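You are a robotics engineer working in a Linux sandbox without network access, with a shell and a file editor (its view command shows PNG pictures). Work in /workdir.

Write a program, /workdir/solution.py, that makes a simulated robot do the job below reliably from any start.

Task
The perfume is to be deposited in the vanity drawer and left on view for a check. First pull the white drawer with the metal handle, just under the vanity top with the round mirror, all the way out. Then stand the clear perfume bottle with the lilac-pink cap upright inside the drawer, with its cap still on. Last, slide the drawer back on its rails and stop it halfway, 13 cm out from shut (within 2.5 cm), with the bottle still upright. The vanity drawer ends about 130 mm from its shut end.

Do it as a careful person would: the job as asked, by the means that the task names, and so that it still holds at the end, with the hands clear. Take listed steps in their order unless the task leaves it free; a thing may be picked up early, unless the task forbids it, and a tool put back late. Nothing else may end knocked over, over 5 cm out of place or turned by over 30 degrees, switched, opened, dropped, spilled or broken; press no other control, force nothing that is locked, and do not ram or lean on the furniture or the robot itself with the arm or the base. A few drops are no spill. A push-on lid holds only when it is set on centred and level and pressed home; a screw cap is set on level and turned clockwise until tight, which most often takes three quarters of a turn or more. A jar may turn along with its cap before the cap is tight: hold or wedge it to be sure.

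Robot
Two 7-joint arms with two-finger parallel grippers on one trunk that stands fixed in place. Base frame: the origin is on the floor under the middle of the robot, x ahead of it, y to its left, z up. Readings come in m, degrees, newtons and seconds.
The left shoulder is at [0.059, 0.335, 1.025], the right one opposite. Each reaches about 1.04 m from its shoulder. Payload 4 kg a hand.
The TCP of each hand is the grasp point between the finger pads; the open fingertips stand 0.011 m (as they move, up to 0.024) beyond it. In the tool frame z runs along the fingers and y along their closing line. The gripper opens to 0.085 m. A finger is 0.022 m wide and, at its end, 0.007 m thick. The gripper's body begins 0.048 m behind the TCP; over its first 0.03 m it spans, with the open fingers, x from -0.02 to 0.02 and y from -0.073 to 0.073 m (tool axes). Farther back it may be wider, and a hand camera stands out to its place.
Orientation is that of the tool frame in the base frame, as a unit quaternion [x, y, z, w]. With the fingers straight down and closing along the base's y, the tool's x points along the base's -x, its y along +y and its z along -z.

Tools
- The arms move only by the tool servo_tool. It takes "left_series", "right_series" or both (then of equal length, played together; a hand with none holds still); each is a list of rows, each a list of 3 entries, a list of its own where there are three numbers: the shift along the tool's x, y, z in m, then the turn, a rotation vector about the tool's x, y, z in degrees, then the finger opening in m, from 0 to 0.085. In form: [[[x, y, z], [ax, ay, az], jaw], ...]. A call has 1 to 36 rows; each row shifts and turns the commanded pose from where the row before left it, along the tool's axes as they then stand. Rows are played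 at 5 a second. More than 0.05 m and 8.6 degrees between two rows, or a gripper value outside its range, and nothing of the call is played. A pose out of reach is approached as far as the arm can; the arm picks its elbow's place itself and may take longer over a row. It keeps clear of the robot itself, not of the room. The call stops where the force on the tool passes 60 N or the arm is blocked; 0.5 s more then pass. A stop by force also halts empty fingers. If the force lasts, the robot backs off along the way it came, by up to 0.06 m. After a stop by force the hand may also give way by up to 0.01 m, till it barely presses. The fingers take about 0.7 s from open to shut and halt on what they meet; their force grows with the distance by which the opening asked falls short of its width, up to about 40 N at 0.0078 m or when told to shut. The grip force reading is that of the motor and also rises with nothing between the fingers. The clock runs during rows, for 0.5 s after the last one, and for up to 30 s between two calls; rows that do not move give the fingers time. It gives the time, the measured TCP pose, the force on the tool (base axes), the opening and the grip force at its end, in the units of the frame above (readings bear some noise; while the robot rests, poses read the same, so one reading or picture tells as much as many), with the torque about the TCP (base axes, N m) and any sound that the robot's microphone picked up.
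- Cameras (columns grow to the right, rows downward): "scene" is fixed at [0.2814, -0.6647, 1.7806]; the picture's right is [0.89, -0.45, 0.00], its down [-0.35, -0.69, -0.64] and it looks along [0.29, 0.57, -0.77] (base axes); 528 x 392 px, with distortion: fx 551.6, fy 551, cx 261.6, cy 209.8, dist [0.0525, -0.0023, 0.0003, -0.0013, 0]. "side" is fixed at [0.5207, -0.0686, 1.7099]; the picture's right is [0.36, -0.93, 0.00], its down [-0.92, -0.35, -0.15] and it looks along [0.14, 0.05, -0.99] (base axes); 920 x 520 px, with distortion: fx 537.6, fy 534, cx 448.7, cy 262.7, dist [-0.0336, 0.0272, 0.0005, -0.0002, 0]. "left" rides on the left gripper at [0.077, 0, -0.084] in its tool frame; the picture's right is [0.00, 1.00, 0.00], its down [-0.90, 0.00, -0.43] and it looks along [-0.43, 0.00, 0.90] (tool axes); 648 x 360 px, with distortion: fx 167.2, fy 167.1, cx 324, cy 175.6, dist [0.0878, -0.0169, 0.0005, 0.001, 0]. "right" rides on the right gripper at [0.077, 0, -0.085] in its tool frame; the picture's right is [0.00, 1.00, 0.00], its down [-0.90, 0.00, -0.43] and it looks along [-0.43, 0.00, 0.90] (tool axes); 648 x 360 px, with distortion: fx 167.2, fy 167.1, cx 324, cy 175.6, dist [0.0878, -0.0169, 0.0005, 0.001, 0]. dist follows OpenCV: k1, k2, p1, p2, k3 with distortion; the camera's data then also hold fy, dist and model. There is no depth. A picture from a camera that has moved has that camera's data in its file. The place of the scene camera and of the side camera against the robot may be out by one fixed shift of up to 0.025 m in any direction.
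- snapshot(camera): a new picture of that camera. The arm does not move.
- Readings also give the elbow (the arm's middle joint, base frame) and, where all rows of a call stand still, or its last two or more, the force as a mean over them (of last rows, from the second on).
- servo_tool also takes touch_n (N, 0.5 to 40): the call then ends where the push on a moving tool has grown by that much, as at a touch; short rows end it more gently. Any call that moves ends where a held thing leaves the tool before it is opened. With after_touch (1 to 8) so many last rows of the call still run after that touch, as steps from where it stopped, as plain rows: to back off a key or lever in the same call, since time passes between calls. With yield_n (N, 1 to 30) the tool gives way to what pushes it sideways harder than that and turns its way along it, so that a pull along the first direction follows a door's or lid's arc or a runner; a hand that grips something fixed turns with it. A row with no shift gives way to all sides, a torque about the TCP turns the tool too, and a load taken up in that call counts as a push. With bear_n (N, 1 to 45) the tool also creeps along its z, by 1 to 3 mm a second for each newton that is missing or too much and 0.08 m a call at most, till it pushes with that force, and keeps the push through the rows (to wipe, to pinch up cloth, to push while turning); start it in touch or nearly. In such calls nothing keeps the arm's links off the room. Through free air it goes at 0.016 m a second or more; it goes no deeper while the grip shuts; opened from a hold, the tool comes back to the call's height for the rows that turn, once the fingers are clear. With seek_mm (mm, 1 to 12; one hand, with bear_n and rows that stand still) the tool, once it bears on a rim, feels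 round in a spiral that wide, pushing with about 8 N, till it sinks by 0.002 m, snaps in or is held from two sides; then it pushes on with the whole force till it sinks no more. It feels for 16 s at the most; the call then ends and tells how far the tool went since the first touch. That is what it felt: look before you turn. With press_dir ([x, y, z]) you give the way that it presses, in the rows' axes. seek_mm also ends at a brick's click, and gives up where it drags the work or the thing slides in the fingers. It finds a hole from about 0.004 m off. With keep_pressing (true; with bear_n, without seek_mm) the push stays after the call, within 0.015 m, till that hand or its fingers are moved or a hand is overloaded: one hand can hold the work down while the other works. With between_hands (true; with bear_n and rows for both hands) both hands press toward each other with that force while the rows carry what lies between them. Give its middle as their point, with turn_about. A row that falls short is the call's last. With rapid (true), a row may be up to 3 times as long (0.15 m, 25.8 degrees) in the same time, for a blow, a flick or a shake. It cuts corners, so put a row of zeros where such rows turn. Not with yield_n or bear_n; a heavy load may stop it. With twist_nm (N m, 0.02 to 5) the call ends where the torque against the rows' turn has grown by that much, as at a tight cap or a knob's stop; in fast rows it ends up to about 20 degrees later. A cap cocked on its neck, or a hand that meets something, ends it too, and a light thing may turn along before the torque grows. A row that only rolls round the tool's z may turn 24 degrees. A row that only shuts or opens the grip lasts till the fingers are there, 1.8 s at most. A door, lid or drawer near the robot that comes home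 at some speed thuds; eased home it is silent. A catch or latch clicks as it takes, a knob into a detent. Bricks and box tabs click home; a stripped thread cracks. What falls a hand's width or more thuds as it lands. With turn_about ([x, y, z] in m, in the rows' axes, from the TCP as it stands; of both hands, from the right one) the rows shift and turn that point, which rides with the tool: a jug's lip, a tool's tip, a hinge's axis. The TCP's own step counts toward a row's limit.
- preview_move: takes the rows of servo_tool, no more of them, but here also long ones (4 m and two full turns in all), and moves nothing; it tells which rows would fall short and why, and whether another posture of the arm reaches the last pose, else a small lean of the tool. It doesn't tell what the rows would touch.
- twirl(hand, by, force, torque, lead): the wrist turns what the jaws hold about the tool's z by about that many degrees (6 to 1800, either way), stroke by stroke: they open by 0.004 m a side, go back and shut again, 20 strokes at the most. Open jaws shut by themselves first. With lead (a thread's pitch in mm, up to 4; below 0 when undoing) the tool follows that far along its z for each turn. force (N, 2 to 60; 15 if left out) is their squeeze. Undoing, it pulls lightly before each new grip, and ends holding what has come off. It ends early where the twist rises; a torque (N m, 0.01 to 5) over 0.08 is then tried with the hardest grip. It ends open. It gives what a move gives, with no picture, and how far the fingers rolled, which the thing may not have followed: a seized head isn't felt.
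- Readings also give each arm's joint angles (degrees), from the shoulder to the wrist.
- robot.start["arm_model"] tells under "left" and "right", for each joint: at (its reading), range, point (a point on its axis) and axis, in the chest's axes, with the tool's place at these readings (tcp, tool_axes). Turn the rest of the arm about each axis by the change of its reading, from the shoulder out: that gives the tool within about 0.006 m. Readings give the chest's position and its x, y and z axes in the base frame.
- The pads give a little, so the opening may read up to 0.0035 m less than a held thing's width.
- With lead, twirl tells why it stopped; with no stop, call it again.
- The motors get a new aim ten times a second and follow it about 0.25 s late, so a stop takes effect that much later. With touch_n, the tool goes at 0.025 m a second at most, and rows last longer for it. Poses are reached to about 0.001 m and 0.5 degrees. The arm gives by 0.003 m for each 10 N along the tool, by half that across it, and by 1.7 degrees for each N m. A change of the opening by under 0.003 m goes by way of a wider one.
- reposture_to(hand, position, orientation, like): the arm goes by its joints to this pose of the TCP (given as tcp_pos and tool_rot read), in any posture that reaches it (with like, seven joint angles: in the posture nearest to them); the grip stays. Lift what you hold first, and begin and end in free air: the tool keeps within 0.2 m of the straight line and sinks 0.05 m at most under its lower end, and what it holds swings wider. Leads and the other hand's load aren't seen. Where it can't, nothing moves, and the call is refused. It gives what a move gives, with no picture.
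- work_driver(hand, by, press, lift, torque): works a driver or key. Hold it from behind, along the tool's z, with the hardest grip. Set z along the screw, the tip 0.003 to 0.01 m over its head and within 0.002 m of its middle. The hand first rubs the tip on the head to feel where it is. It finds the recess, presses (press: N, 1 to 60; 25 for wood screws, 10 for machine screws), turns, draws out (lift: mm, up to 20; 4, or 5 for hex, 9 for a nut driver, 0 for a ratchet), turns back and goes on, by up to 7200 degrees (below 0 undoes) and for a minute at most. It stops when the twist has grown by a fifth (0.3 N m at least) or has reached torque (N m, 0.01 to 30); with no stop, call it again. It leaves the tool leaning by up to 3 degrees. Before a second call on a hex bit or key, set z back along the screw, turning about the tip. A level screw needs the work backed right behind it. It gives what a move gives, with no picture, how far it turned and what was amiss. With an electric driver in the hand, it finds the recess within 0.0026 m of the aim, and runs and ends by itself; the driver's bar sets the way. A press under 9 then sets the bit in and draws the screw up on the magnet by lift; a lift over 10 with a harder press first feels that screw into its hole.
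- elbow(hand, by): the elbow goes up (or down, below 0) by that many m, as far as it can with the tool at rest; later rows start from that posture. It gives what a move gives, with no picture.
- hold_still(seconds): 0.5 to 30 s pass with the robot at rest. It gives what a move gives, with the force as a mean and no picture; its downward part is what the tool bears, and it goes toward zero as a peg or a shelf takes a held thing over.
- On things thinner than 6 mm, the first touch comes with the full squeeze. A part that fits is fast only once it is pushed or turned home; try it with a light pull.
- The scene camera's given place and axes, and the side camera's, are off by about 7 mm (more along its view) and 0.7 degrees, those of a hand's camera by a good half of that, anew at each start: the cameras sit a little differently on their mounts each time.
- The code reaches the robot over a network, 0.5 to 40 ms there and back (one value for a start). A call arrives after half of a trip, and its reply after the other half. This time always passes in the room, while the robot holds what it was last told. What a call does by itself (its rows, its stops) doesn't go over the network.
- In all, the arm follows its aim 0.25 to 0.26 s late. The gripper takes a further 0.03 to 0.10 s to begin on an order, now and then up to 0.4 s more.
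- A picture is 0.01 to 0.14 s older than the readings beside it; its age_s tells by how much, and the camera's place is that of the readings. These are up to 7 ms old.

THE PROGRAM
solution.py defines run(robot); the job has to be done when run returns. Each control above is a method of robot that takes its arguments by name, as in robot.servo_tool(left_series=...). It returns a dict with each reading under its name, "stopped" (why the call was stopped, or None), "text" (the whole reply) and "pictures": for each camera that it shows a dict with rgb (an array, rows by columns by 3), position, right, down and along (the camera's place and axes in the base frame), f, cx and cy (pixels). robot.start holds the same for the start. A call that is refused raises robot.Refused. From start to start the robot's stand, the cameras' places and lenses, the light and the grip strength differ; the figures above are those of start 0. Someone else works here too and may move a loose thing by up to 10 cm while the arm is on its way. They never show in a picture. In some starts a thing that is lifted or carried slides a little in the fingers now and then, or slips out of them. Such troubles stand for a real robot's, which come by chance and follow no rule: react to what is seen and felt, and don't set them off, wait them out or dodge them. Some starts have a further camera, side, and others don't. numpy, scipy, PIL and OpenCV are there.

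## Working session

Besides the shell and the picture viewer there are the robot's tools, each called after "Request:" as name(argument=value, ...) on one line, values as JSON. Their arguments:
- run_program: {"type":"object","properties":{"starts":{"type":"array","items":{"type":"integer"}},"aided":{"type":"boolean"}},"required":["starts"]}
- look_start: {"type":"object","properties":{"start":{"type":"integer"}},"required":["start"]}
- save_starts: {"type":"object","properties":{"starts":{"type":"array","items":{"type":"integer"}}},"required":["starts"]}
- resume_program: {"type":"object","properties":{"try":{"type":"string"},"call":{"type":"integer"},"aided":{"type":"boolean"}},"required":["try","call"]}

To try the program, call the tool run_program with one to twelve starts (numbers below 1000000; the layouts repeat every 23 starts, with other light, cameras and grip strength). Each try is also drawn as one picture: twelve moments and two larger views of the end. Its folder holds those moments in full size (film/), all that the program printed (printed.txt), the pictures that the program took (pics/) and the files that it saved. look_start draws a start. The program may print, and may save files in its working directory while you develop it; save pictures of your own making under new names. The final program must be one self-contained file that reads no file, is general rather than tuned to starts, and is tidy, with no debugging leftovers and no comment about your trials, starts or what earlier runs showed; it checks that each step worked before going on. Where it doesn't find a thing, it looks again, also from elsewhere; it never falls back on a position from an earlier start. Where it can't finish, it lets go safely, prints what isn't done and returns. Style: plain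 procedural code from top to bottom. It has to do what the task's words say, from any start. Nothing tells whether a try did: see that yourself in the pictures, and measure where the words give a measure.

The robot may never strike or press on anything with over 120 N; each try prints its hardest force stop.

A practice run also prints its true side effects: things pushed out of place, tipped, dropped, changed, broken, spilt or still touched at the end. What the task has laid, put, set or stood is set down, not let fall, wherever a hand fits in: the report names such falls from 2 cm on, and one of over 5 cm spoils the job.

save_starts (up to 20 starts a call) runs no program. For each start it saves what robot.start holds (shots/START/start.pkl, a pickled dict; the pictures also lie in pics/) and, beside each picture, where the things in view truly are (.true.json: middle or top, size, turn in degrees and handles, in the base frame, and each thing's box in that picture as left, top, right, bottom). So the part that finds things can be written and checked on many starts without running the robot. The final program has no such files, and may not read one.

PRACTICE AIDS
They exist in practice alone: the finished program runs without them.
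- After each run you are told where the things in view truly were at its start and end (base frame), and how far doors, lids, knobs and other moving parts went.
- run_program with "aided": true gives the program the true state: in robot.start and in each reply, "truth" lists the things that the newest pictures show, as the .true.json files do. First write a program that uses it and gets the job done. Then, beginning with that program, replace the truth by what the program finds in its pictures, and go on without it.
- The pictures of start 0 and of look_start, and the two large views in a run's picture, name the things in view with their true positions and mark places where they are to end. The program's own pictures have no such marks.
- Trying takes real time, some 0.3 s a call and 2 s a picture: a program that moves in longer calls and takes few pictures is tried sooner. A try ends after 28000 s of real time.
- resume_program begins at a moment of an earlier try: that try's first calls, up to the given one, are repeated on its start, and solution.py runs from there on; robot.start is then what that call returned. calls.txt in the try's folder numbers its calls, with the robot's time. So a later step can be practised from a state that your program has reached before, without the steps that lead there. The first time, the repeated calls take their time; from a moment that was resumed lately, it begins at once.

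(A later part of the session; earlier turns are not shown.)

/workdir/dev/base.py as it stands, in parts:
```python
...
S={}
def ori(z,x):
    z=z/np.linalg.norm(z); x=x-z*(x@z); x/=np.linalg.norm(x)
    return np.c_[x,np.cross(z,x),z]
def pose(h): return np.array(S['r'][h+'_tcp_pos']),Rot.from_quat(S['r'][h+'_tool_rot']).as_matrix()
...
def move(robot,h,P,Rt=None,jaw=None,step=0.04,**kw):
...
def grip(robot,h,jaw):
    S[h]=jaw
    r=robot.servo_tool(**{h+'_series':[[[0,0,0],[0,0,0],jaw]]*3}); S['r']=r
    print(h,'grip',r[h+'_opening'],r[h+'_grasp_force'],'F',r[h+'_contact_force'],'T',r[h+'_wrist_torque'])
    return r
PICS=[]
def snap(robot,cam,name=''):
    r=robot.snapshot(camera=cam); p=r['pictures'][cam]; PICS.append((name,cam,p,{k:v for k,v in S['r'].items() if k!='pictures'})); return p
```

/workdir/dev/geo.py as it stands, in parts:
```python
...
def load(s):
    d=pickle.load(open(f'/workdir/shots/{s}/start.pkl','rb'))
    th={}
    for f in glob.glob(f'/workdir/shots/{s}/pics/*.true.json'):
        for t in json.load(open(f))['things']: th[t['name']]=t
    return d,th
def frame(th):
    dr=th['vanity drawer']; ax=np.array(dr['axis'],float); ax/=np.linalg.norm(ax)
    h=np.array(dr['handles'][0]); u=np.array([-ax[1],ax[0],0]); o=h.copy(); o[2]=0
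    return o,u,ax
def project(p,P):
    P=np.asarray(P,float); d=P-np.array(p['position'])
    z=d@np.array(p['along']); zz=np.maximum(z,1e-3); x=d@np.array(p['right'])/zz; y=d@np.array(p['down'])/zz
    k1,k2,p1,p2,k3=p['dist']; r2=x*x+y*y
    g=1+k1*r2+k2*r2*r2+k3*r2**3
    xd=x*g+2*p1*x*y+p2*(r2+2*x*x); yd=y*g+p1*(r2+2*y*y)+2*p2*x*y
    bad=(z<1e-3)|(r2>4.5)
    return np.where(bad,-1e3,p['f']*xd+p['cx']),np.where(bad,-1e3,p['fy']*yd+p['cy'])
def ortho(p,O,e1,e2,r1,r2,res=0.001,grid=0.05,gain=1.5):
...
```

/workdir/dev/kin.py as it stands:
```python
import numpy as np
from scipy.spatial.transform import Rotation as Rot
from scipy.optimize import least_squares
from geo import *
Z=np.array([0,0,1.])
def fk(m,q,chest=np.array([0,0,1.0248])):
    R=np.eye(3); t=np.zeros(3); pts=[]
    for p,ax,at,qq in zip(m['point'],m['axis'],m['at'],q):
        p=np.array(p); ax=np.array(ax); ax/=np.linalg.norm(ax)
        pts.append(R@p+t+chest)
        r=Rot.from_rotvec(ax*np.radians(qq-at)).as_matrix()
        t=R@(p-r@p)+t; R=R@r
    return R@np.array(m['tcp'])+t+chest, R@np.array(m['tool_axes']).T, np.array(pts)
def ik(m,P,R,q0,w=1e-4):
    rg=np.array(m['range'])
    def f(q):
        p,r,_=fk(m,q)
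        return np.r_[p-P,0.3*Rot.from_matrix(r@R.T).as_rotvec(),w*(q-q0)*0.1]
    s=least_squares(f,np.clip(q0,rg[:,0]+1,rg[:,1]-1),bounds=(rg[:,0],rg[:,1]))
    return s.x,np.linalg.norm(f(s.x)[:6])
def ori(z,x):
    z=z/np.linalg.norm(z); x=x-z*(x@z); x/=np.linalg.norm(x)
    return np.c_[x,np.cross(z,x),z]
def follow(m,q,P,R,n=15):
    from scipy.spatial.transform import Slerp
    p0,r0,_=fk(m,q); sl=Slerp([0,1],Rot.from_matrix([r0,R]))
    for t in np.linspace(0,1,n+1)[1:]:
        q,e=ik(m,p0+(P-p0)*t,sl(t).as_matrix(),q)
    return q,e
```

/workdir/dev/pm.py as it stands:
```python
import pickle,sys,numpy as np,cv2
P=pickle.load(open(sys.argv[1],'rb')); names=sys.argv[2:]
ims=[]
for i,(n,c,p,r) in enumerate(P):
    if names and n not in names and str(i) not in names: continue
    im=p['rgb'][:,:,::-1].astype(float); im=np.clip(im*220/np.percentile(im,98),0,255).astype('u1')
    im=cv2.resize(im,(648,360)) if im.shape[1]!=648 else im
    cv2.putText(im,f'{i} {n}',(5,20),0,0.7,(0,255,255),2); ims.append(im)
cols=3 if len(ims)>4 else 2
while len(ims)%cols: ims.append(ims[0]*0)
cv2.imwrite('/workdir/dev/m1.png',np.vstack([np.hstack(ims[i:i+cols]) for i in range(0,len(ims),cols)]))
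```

View /workdir/dev/m1.png

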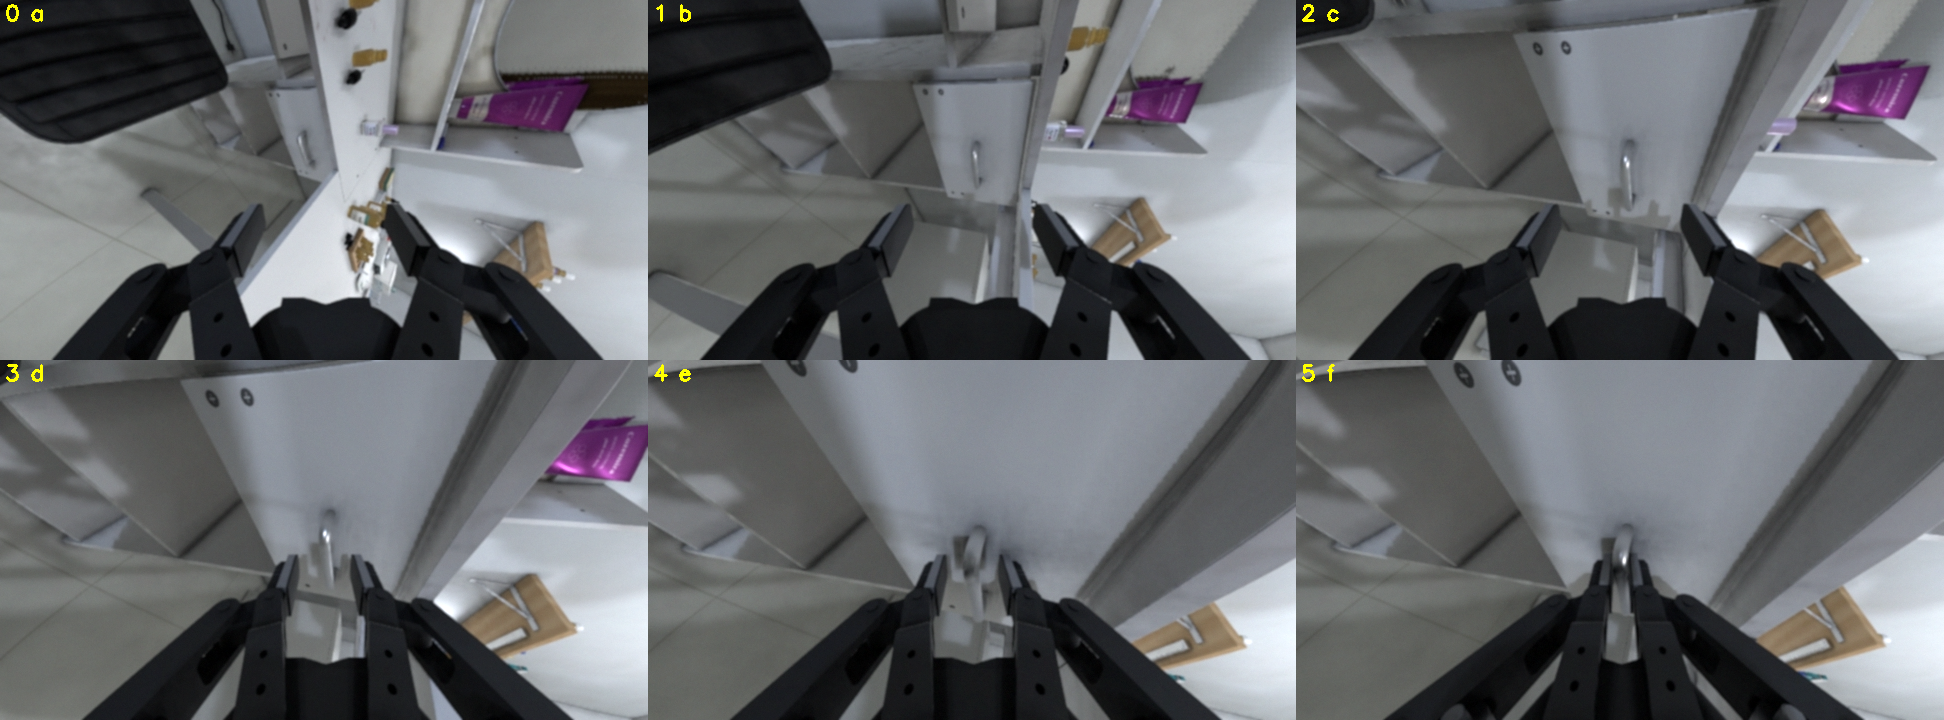

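View /workdir/dev/m2.png

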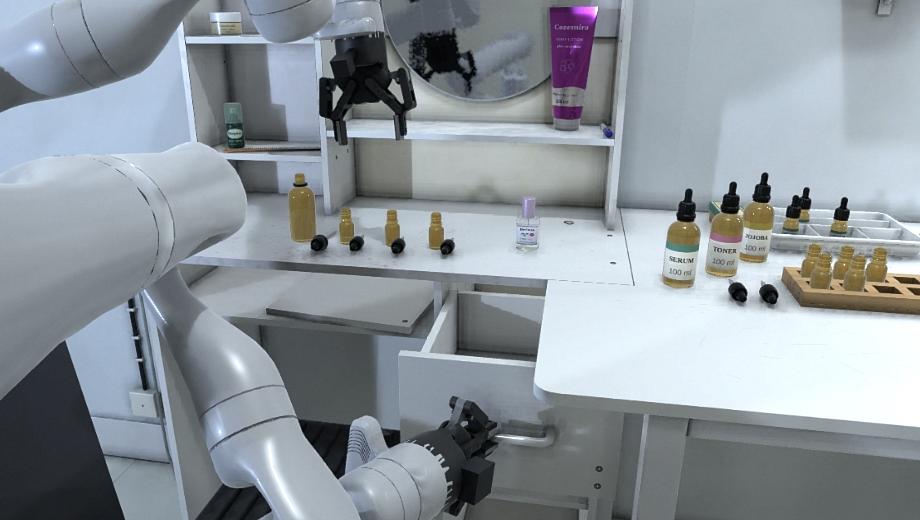

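```bash
cd /workdir/dev; cat > t3.py <<'E'
from kin import *
c=[]
for s in range(40):
    d,th=load(s)
    for cam in ('scene','side'):
        p=d['pictures'][cam]
        for h in ('left','right'):
            P=np.array(d[h+'_tcp_pos'])+0.08*Z; x,y=project(p,P); H,W=p['rgb'].shape[:2]
            v=P-p['position']; D=np.linalg.norm(v); v/=D
            if 50<x<W-50 and 50<y<H-50: c.append((s,cam,h,round(D/p['f']*1000,2),v.round(2)))
for k in (1,0):
    print(sorted(c,key=lambda t:-abs(t[4][k]))[:6])
E
python3 t3.py
```

```text
[(14, 'side', 'left', np.float64(1.53), array([0.36, 0.93, 0.08])), (34, 'scene', 'left', np.float64(1.54), array([ 0.28,  0.93, -0.24])), (10, 'scene', 'left', np.float64(1.72), array([ 0.27,  0.92, -0.29])), (13, 'scene', 'left', np.float64(1.69), array([ 0.19,  0.91, -0.37])), (29, 'scene', 'left', np.float64(1.7), array([ 0.26,  0.91, -0.33])), (18, 'side', 'left', np.float64(1.53), array([ 0.43,  0.9 , -0.09]))]
[(25, 'side', 'left', np.float64(0.98), array([ 0.83, -0.42, -0.37])), (31, 'scene', 'left', np.float64(1.11), array([ 0.73, -0.64, -0.26])), (5, 'scene', 'left', np.float64(1.19), array([ 0.71, -0.58, -0.4 ])), (20, 'side', 'left', np.float64(0.85), array([ 0.71, -0.48, -0.51])), (18, 'side', 'right', np.float64(0.8), array([ 0.7 ,  0.71, -0.07])), (13, 'side', 'left', np.float64(0.94), array([ 0.68, -0.61, -0.41]))]
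```

```bash
cd /workdir; cat dev/base.py > solution.py; cat >> solution.py <<'E'
def run(robot):
    S['r']=robot.start; S['left']=S['right']=0.085
    th={t['name']:t for t in robot.start['truth']}
    dr=th['vanity drawer']; a=np.array(dr['axis'],float); a/=np.linalg.norm(a); u=np.cross(Z,a)
    o=np.array(dr['handles'][0]); o[2]=0
    W=lambda U,A,z:o+U*u+A*a+z*Z
    c=robot.start['pictures']['side']; al=np.array(c['along']); ah=al*[1,1,0]; ah/=np.linalg.norm(ah)
    P=np.array(c['position'])+0.5*al-0.07*Z; print(P)
    move(robot,'right',P,ori(-Z,-ah),jaw=0.027); snap(robot,'side','x')
    move(robot,'right',P,ori(-Z,np.cross(Z,ah)),jaw=0.027); snap(robot,'side','y')
    def hand(yaw,pitch):
        yaw,pitch=np.radians([yaw,pitch])
        z=(-a*np.cos(yaw)+u*np.sin(yaw))*np.cos(pitch)-Z*np.sin(pitch)
        return ori(z,np.cross(Z,z))
    r=move(robot,'right',W(-0.13,0.2,0.88),hand(20,35),jaw=0.04)
    R=hand(20,15)
    move(robot,'right',W(-0.11,0.16,0.70),R)
    move(robot,'right',W(-0.04,0.04,0.665),R)
    move(robot,'right',W(-0.04,0.04,0.665)+0.07*R[:,2],R,touch_n=3,step=0.005)
    p,_=pose('right'); print('touch',(p-o)@u,(p-o)@a,p[2])
    move(robot,'right',p-0.006*R[:,2],R)
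    grip(robot,'right',0)
    p0,_=pose('right')
    r=move(robot,'right',p0+a*0.3,R,step=0.01,touch_n=12)
    t=np.radians(25); RL=ori(u*np.sin(t)-Z*np.cos(t),u)
    move(robot,'left',[0.5,0.2,1.05])
    r=robot.reposture_to(hand='left',position=W(-0.25,0.0,1.0).tolist(),orientation=Rot.from_matrix(RL).as_quat().tolist(),like=[0,50,-20,70,0,40,35]); S['r']=r; print(r['text'])
    snap(robot,'left','g')
    move(robot,'left',W(-0.15,-0.1,0.95),RL); snap(robot,'left','h')
    move(robot,'left',W(-0.08,-0.129,0.88),RL); snap(robot,'left','h2')
    move(robot,'left',W(-0.10,0.13,0.88),RL); snap(robot,'left','i')
    move(robot,'left',W(-0.10,0.13,0.78),RL); snap(robot,'left','j')
    move(robot,'left',W(-0.19,0.10,0.78),RL); snap(robot,'left','k')
    move(robot,'left',W(-0.06,0.10,0.80),ori(-Z,a)); snap(robot,'left','l')
    move(robot,'left',W(0.03,0.10,0.80),ori(-Z,a)); snap(robot,'left','m')
    move(robot,'left',W(-0.14,0.10,0.80),ori(-Z,a)); snap(robot,'left','n')
    snap(robot,'scene'); snap(robot,'side')
    pickle.dump(PICS,open('pics.pkl','wb'))
E
```

```text
(no output)
```

Request:
run_program(starts=[18], aided=true)

```text
start 18: the program ran to its end; ended at 56 s after 32 calls; force stops 0; side effects: vanity drawer is still touched; picture: runs/005_start18/film.png
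truly, at the start (base frame, m): vanity drawer middle [0.86, 0.232, 0.626], slid to 0.0 (shut 0.0, open 0.26); perfume bottle middle [0.824, 0.202, 0.788], turned -45.0 degrees; begun small amber bottle middle [0.598, 0.395, 0.784], turned -45.0 degrees; large amber bottle middle [0.547, 0.455, 0.811], turned -45.0 degrees; short dropper middle [0.607, 0.368, 0.765], turned -42.0 degrees; dropper teat middle [0.583, 0.338, 0.766], slid to -0.0 (shut 0.0, open 0.002); dropper teat middle [0.58, 0.34, 0.765], slid to -0.0 (shut 0.0, open 0.002); dropper teat middle [0.529, 0.365, 0.77], slid to -0.0 (shut 0.0, open 0.002); long dropper middle [0.572, 0.417, 0.763], turned -42.0 degrees; dropper teat middle [0.526, 0.368, 0.77], slid to -0.0 (shut 0.0, open 0.002); unused small amber bottle middle [0.655, 0.342, 0.784], turned 5.0 degrees; short dropper middle [0.656, 0.32, 0.765], turned -41.0 degrees; dropper teat middle [0.629, 0.292, 0.765], slid to -0.0 (shut 0.0, open 0.002); dropper teat middle [0.632, 0.29, 0.766], slid to -0.0 (shut 0.0, open 0.002); unused small amber bottle middle [0.706, 0.29, 0.784], turned 55.0 degrees; dropper teat middle [0.693, 0.243, 0.766], slid to -0.0 (shut 0.0, open 0.002)
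truly, at the end (base frame, m): vanity drawer middle [0.676, 0.048, 0.626], slid to 0.26 (shut 0.0, open 0.26); perfume bottle middle [0.824, 0.202, 0.788], turned -45.0 degrees; vanity drawer top [0.689, 0.065, 0.581], turned -45.0 degrees; dropper teat middle [0.693, 0.243, 0.766], slid to -0.0 (shut 0.0, open 0.002); dropper teat middle [0.632, 0.29, 0.766], slid to -0.0 (shut 0.0, open 0.002); short dropper middle [0.72, 0.271, 0.765], turned -46.0 degrees; short dropper middle [0.656, 0.32, 0.765], turned -41.0 degrees; unused small amber bottle middle [0.706, 0.29, 0.784], turned 55.0 degrees; dropper teat middle [0.583, 0.338, 0.766], slid to -0.0 (shut 0.0, open 0.002); unused small amber bottle middle [0.655, 0.342, 0.784], turned 5.0 degrees; short dropper middle [0.607, 0.368, 0.765], turned -42.0 degrees; dropper teat middle [0.529, 0.365, 0.77], slid to -0.0 (shut 0.0, open 0.002); perfume cap middle [0.824, 0.202, 0.825], turned -45.0 degrees; long dropper middle [0.572, 0.417, 0.763], turned -42.0 degrees; begun small amber bottle middle [0.598, 0.395, 0.784], turned -45.0 degrees; large amber bottle middle [0.547, 0.455, 0.811], turned -45.0 degrees
truly, parts that move: vanity drawer slides from 0 (shut) to 260 (open) mm: 0 at the start, 0 to 260 on the way, 260 at the end; dropper teat slides from 0 (shut) to 2 (open) mm: -0 at the start, -0 to -0 on the way, -0 at the end
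 0.0112 32.7 F [-0.6, 0.5, 1.2] T [-0.39, -0.39, 0.19]
right t 27.8 err [ 0.0282  0.0282 -0.0002] 0.9 F [1.4, -0.2, 2.0] T [-0.33, -0.62, -0.25] open 0.0112 32.7 q [74.3, 105.9, 35.2, 121.0, -34.3, -86.4, 33.1] stopped in row 28 (right hand): the force on the tool changed by as much as was asked; the commanded pose now lies on the row's line, as far along as the tool got []
left t 29.6 err [-0.0015 -0.0014  0.0003] 0.2 F [0.0, -0.2, 0.5] T [0.02, -0.04, 0.02] open 0.085 0.1 q [58.2, 32.4, 71.8, 81.7, -30.6, 87.4, -168.1] None []
t: 41.3
left_tcp_pos: [0.5672, 0.2776, 0.9999]
left_tool_rot: [0.902, -0.374, 0.199, 0.085]
left_contact_force: [0.0, 0.6, 0.1]
left_wrist_torque: [-0.01, 0.04, -0.03]
left_opening: 0.085
left_grasp_force: 0.0
left_joint angles: [-27.8, 22.1, -30.4, 97.1, -9.5, 46.5, 51.6]
left_elbow: [0.1957, 0.4074, 1.4183]
right_tcp_pos: [0.5326, -0.0663, 0.6572]
right_tool_rot: [0.424, 0.67, 0.512, 0.329]
right_contact_force: [1.4, -0.2, 4.9]
right_wrist_torque: [-0.38, -0.36, 0.33]
right_opening: 0.0112
right_grasp_force: 33.0
right_joint angles: [74.2, 105.5, 35.3, 121.4, -33.5, -86.2, 32.8]
right_elbow: [0.1772, 0.055, 0.908]
chest position: [-0.0001, -0.0, 1.0248]
chest axes: [[1.0, 0.0, 0.0001], [0.0, 1.0, 0.0], [-0.0001, 0.0, 1.0]]
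left t 42.6 err [0.0016 0.0021 0.0034] 0.3 F [0.3, -0.6, 0.5] T [0.0, 0.07, 0.04] open 0.085 0.1 q [-16.9, 42.0, -24.2, 71.3, -2.2, 51.6, 47.2] None []
left t 44.5 err [ 0.0004  0.0002 -0.0004] 0.6 F [0.8, -0.8, -0.3] T [-0.03, 0.02, 0.01] open 0.085 0.2 q [-10.1, 54.5, -21.2, 59.7, -0.2, 49.0, 45.0] None []
left t 47.2 err [-0.0015 -0.0001 -0.0036] 0.1 F [0.0, -0.6, 0.3] T [0.0, 0.0, 0.03] open 0.085 0.1 q [8.5, 34.8, -17.2, 100.4, -0.8, 23.1, 24.9] None []
left t 48.3 err [-0.0004 -0.001   0.0014] 0.2 F [0.1, 0.0, 0.5] T [0.0, 0.0, -0.01] open 0.085 0.1 q [9.8, 45.3, -15.7, 103.7, 0.8, 9.6, 25.7] None []
left t 49.4 err [0.002  0.0012 0.0005] 0.2 F [-0.4, 0.7, 0.1] T [-0.01, -0.05, 0.01] open 0.085 0.1 q [-5.4, 42.4, -22.3, 116.0, 4.6, 3.2, 31.8] None []
left t 52.5 err [-0.002  -0.0015 -0.0003] 0.1 F [-0.6, -0.5, 0.0] T [0.02, 0.01, 0.01] open 0.085 0.1 q [9.9, 61.1, -35.1, 61.5, 33.4, 66.5, 91.6] None []
left t 54.1 err [0.0034 0.0014 0.0001] 0.3 F [1.3, -0.4, 0.5] T [0.05, 0.0, 0.02] open 0.085 0.1 q [21.1, 75.2, -33.5, 23.8, 32.6, 84.7, 100.8] None []
left t 55.8 err [-0.0003 -0.0027  0.0011] 0.3 F [-0.5, -0.2, 0.5] T [0.01, -0.01, 0.03] open 0.085 0.1 q [2.9, 52.8, -34.8, 81.4, 33.2, 56.0, 89.2] None []
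```

```bash
cd /workdir/dev; python3 pm.py ../runs/005_start18/pics.pkl g h h2 i j k l m n; cat > t4.py <<'E'
from kin import *
P=pickle.load(open('../runs/005_start18/pics.pkl','rb'))
ims=[]
for n,c,p,r in P[:2]:
    R=Rot.from_quat(r['right_tool_rot']).as_matrix(); t=np.array(r['right_tcp_pos'])
    ims.append(ortho(p,t,R[:,1] if n=='x' else R[:,0],R[:,2],(-0.13,0.13),(-0.24,0.04),res=0.0004,grid=0.02,gain=2.2))
cv2.imwrite('m2.png',np.hstack(ims))
E
python3 t4.py
```

```text
(no output)
```

View /workdir/dev/m1.png

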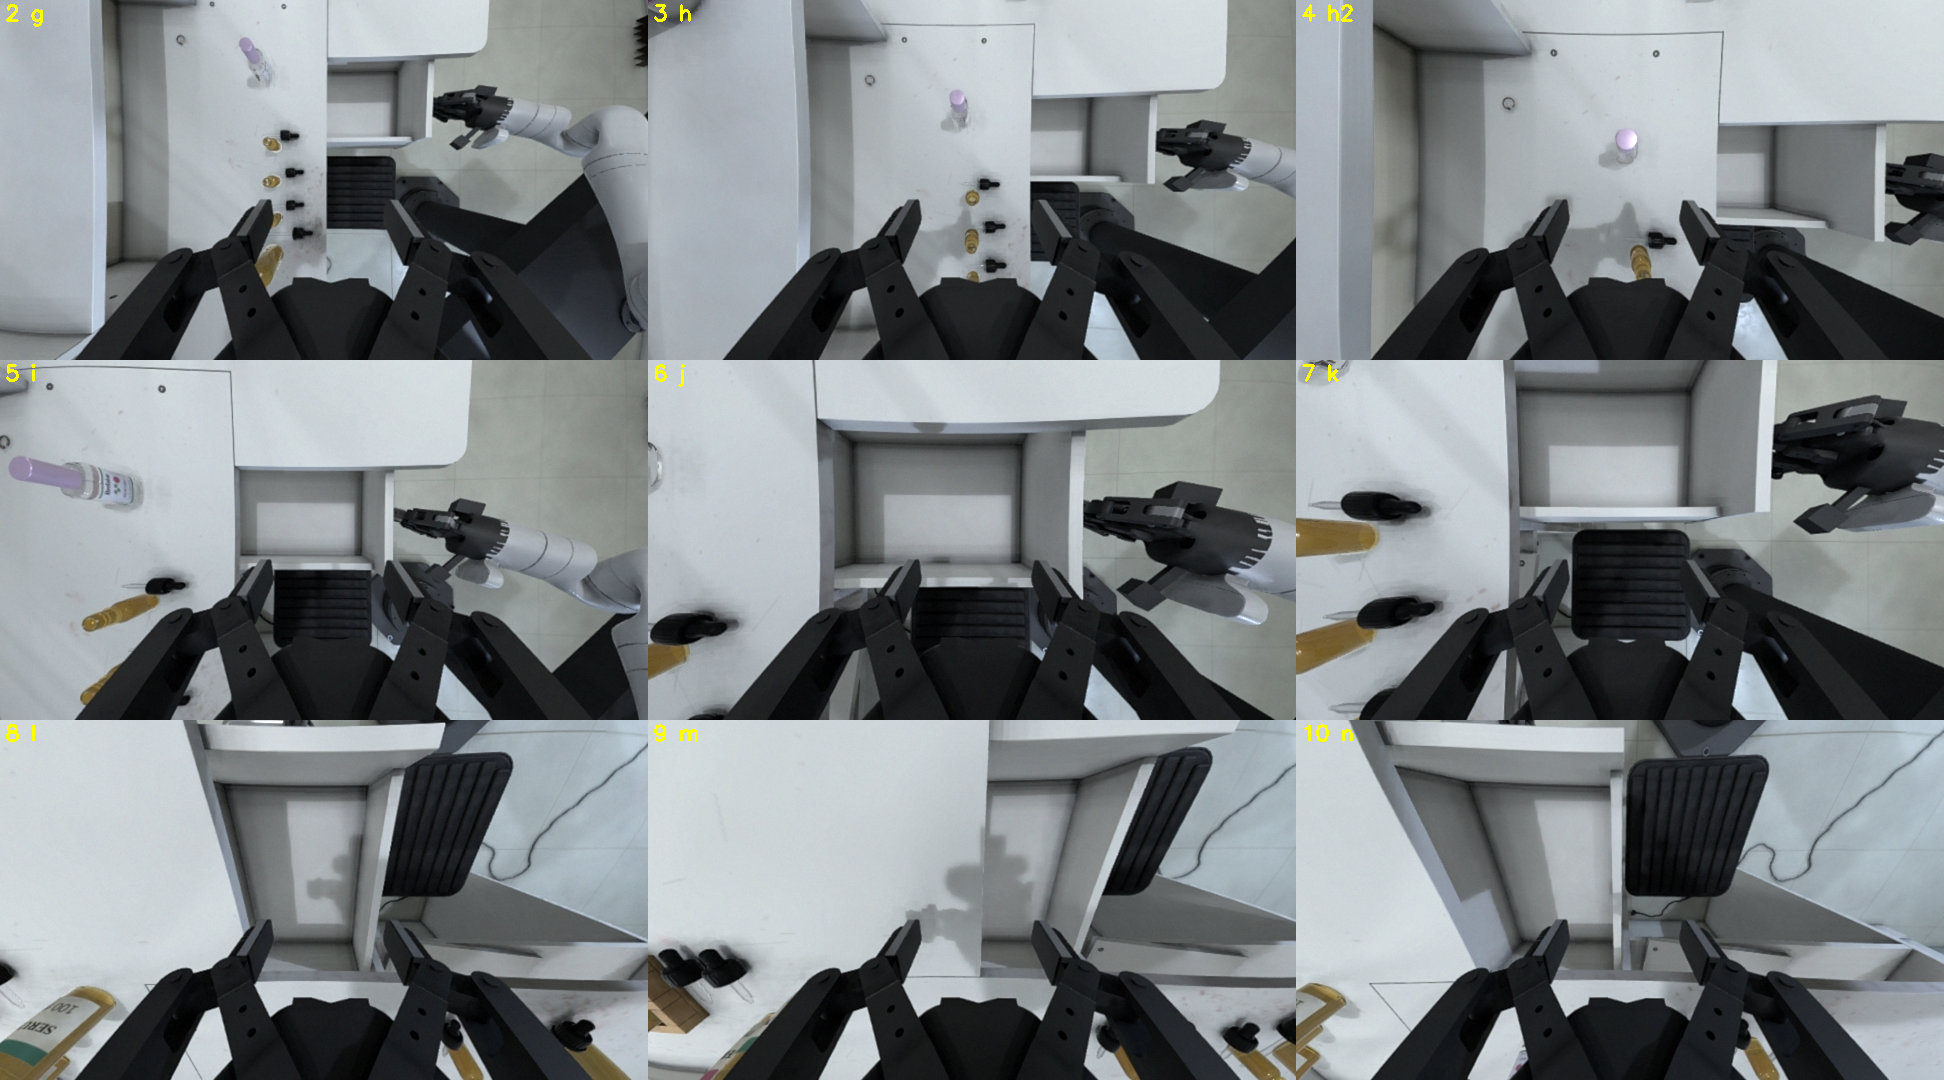

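View /workdir/dev/m2.png

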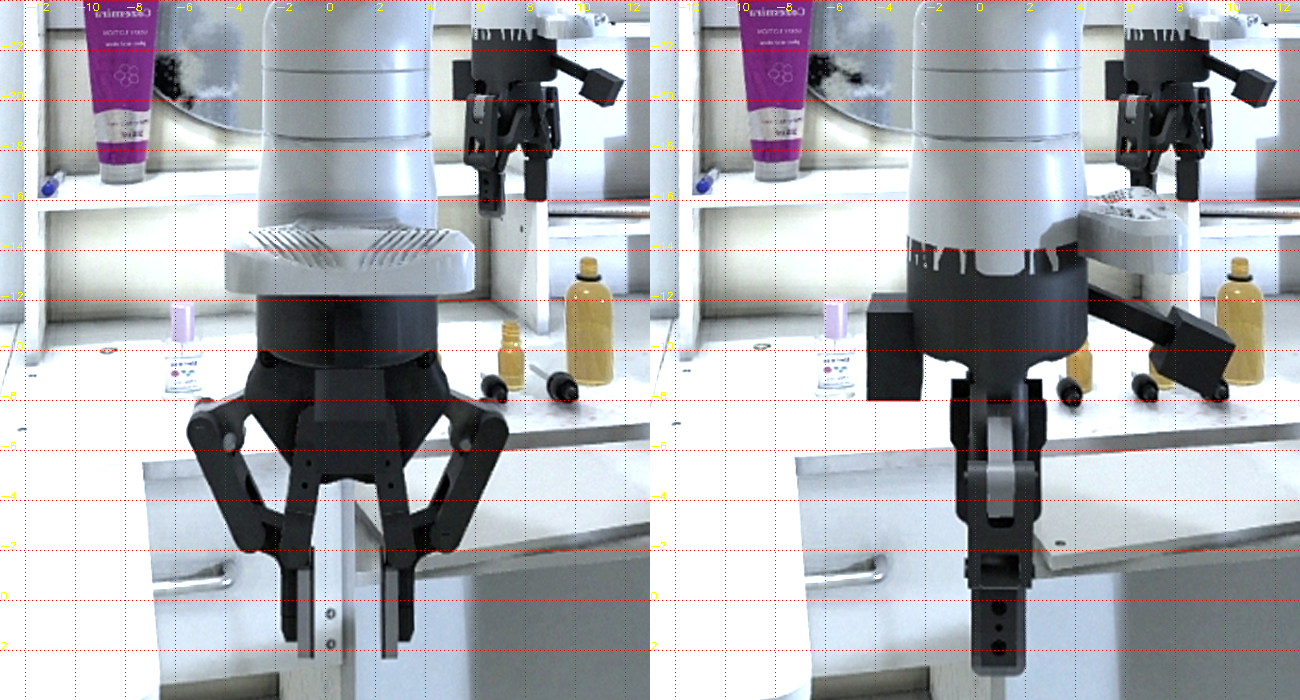

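```bash
cd /workdir/dev; cat >> geo.py <<'E'
def ray(p,x,y):
    K=np.array([[p['f'],0,p['cx']],[0,p['fy'],p['cy']],[0,0,1]])
    n=cv2.undistortPointsIter(np.array([[[x,y]]],float),K,np.array(p['dist'],float),None,None,(3,50,1e-9))[0,0]
    d=n[0]*np.array(p['right'])+n[1]*np.array(p['down'])+np.array(p['along']); return np.array(p['position']),d/np.linalg.norm(d)
def tri(rays):
    A=sum(np.eye(3)-np.outer(d,d) for o,d in rays); b=sum((np.eye(3)-np.outer(d,d))@o for o,d in rays)
    X=np.linalg.solve(A,b); return X,[round(float(np.linalg.norm(np.cross(X-o,d))),4) for o,d in rays]
E
cat > t5.py <<'E'
from kin import *
np.set_printoptions(precision=4,suppress=True)
P={n:p for n,c,p,r in pickle.load(open('../runs/005_start18/pics.pkl','rb'))}
d,th=load(18); o,u,a=frame(th)
V=lambda p:np.array([(p-o)@u,(p-o)@a,p[2]])
ims=[]
for z in (0.70,0.755):
  ims.append(np.hstack([ortho(P[n],o+z*Z,u,a,(-0.2,0.1),(-0.05,0.3),res=0.0007,grid=0.02,gain=1.4) for n in 'klmn']))
cv2.imwrite('m1.png',np.vstack(ims))
E
python3 t5.py
```

```text
(no output)
```

View /workdir/dev/m1.png

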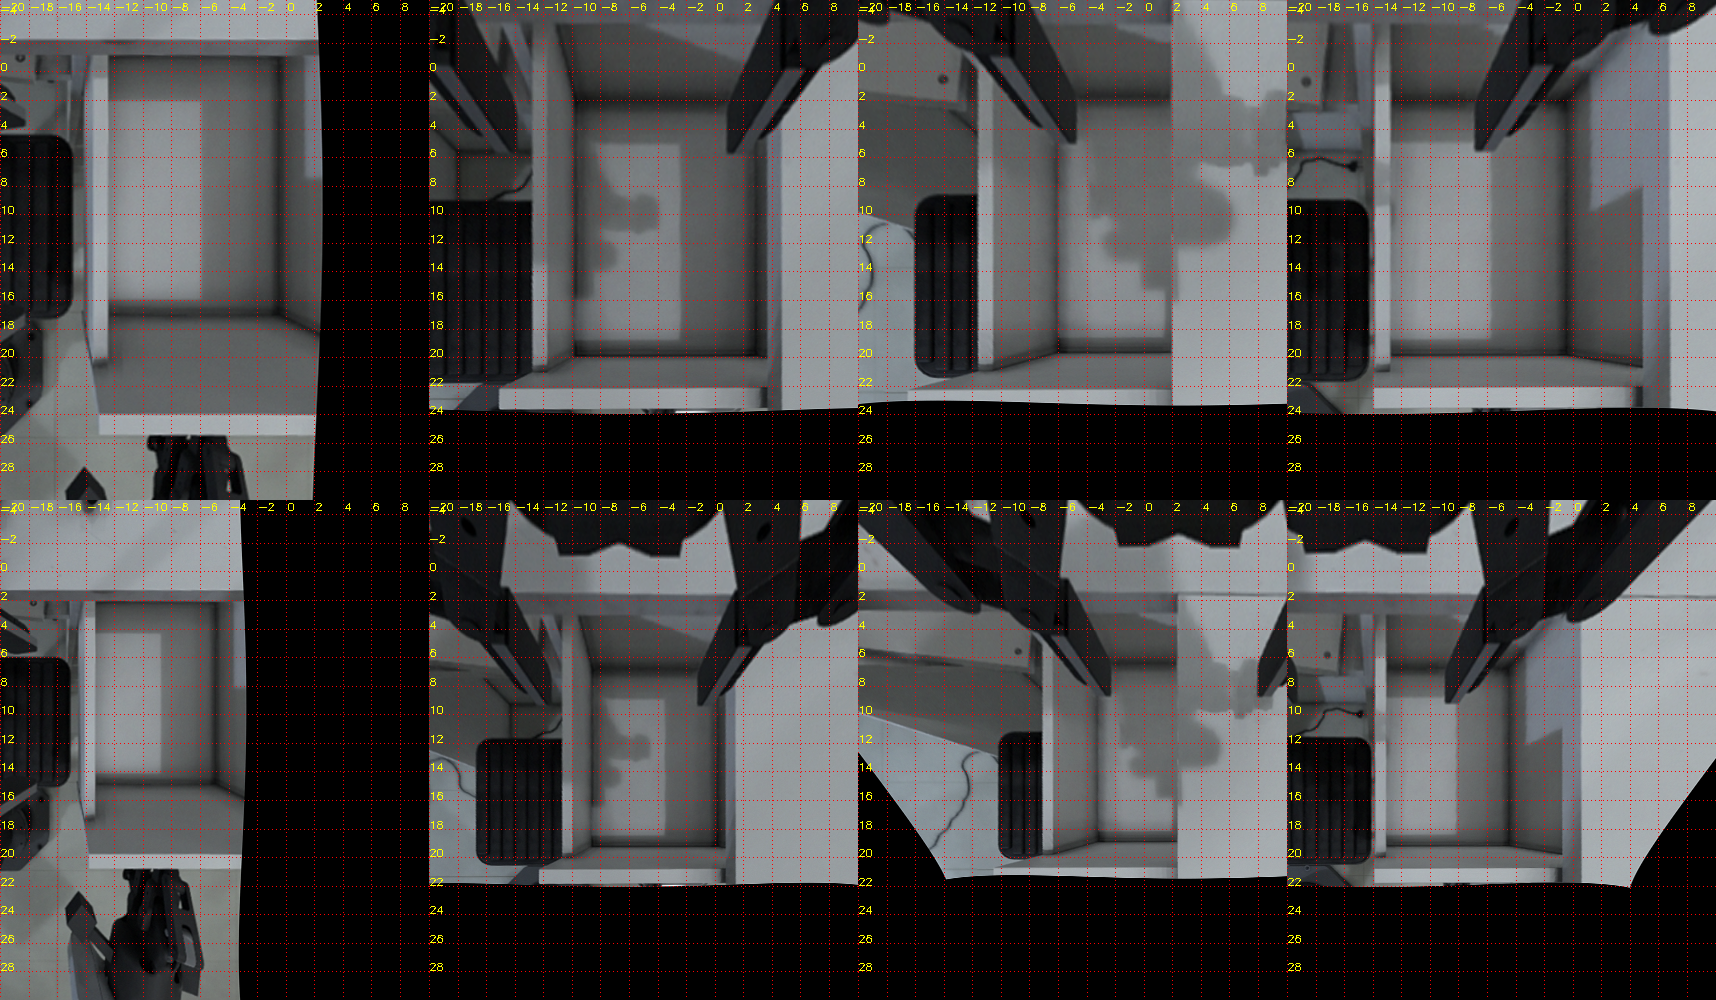

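```bash
cd /workdir/dev; cat > t6.py <<'E'
from kin import *
ims=[]
for s,h in [(0,'right'),(18,'left'),(5,'right'),(2,'left')]:
    d,th=load(s); im=d['pictures'][h]['rgb'][180:,160:490,::-1].astype(float)
    im=cv2.resize(np.clip(255*(im/160)**0.6,0,255).astype('u1'),None,fx=3,fy=3,interpolation=cv2.INTER_CUBIC)
    p=d['pictures'][h]; R=Rot.from_quat(d[h+'_tool_rot']).as_matrix(); t=np.array(d[h+'_tcp_pos'])
    for sy in (-1,1):
        for q in [(0.011,0.0425,0.011),(-0.011,0.0425,0.011),(0.011,0.0495,0.011),(0.011,0.0425,-0.0265),(0.02,0.013,-0.048)]:
            x,y=project(p,t+R@(np.array(q)*[1,sy,1])); cv2.circle(im,(int((x+.5-160)*3),int((y+.5-180)*3)),2,(0,0,255),-1)
    ims.append(im)
cv2.imwrite('m1.png',np.vstack([np.hstack(ims[:2]),np.hstack(ims[2:])]))
E
python3 t6.py
```

```text
(no output)
```

View /workdir/dev/m1.png

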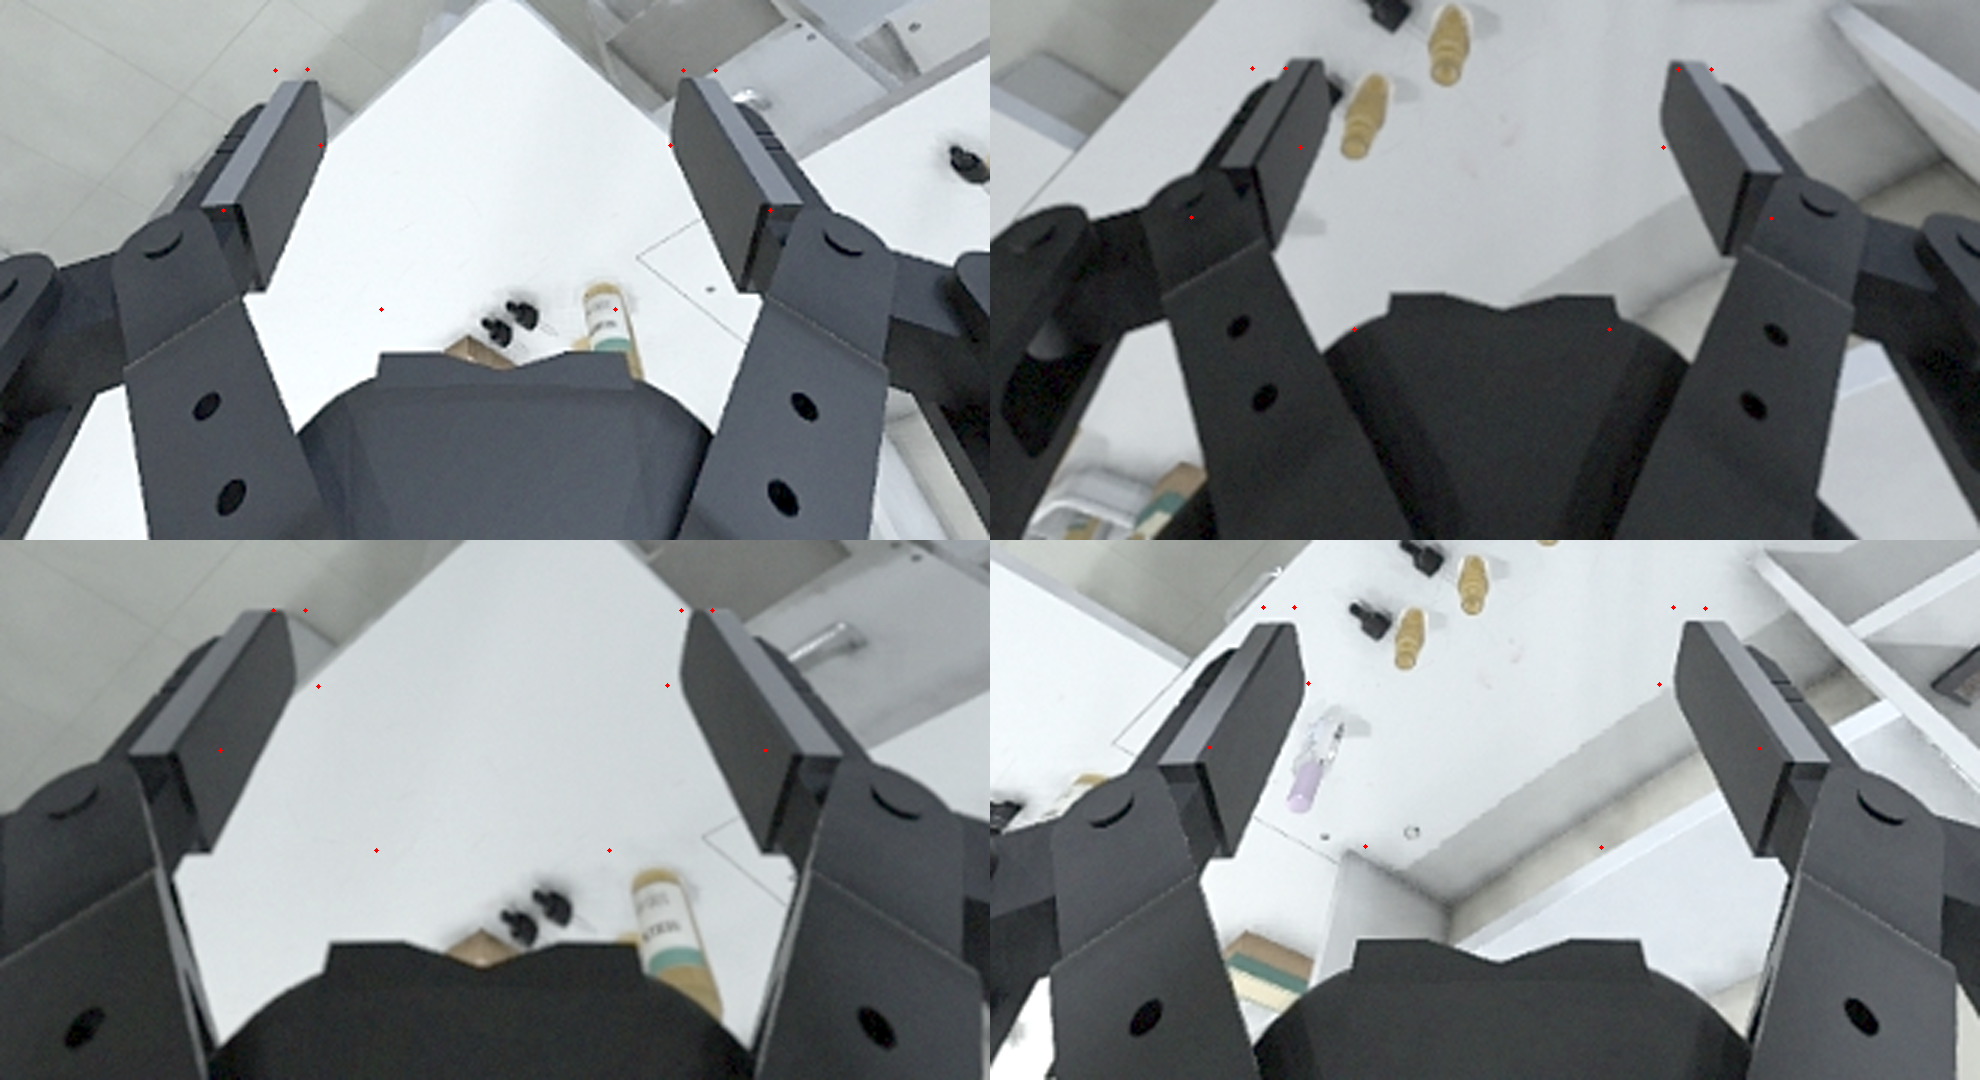

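```bash
cd /workdir/dev; cat > cal.py <<'E'
from kin import *
from scipy.ndimage import map_coordinates, gaussian_filter
np.set_printoptions(precision=4,suppress=True,linewidth=150)
# model params
M0=np.array([0.011,0.0425,0.0065,0.011,0.0375, 0.0125,0.0145,-0.048,0.007,0.003])
def segs(M):
    w,y,t,zt,L,ex,ey,ez,ey1,dn=M
    S=[[(w,y+t,zt),(w,y,zt)],[(w,y,zt),(-w,y,zt)],[(-w,y,zt),(-w,y,zt-L)],[(w,y+t,zt-0.005),(w,y+t,zt)],
       [(ex,ey1,ez),(ex,ey,ez)],[(ex,0,ez-dn),(ex,ey1,ez)],[(ex,ey,ez),(ex,ey,ez-0.003)]]
    S=np.array(S); T=S[:,::-1]*[1,-1,1]
    return np.r_[S,T]
N=[3,7,12,2,8,5,3]*2
def pts(M):
    S=segs(M); P=[];D=[]
    for (a,b),n in zip(S,N):
        for t in np.linspace(0.25,0.75,n) if n<6 else np.linspace(0.12,0.88,n): P.append(a+(b-a)*t); D.append((b-a)/np.linalg.norm(b-a))
    return np.array(P),np.array(D)
def toolcam(d,h):
    p=dict(d['pictures'][h]); R=Rot.from_quat(d[h+'_tool_rot']).as_matrix(); t=np.array(d[h+'_tcp_pos'])
    p['position']=R.T@(p['position']-t)
    for k in ('right','down','along'): p[k]=R.T@p[k]
    return p
def moved(p,e):
    B=np.c_[p['right'],p['down'],p['along']]; q=dict(p); q['position']=p['position']+B@e[:3]
    B=B@Rot.from_rotvec(e[3:]).as_matrix(); q['right'],q['down'],q['along']=B.T; return q
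def proj(p,P): return np.stack(project(p,P),-1)
def normals(p,P,D):
    x=proj(p,P); t=proj(p,P+1e-4*D)-x; t/=np.linalg.norm(t,axis=1)[:,None]
    return x,np.c_[t[:,1],-t[:,0]]
def samp(g,x): return map_coordinates(g,[x[...,1],x[...,0]],order=1,mode='nearest')
if __name__=='__main__':
    d,th=load(0); p=toolcam(d,'right'); P,D=pts(M0); x,n=normals(p,P,D)
    im=cv2.resize(p['rgb'][:,:,::-1],None,fx=3,fy=3)
    for a,b in zip(x,n): cv2.line(im,tuple(((a+.5)*3).astype(int)),tuple(((a+3*b+.5)*3).astype(int)),(0,0,255)); cv2.circle(im,tuple(((a+.5)*3).astype(int)),2,(0,255,0))
    cv2.imwrite('m1.png',im[540:,480:1470])
E
python3 cal.py
```

```text
(no output)
```

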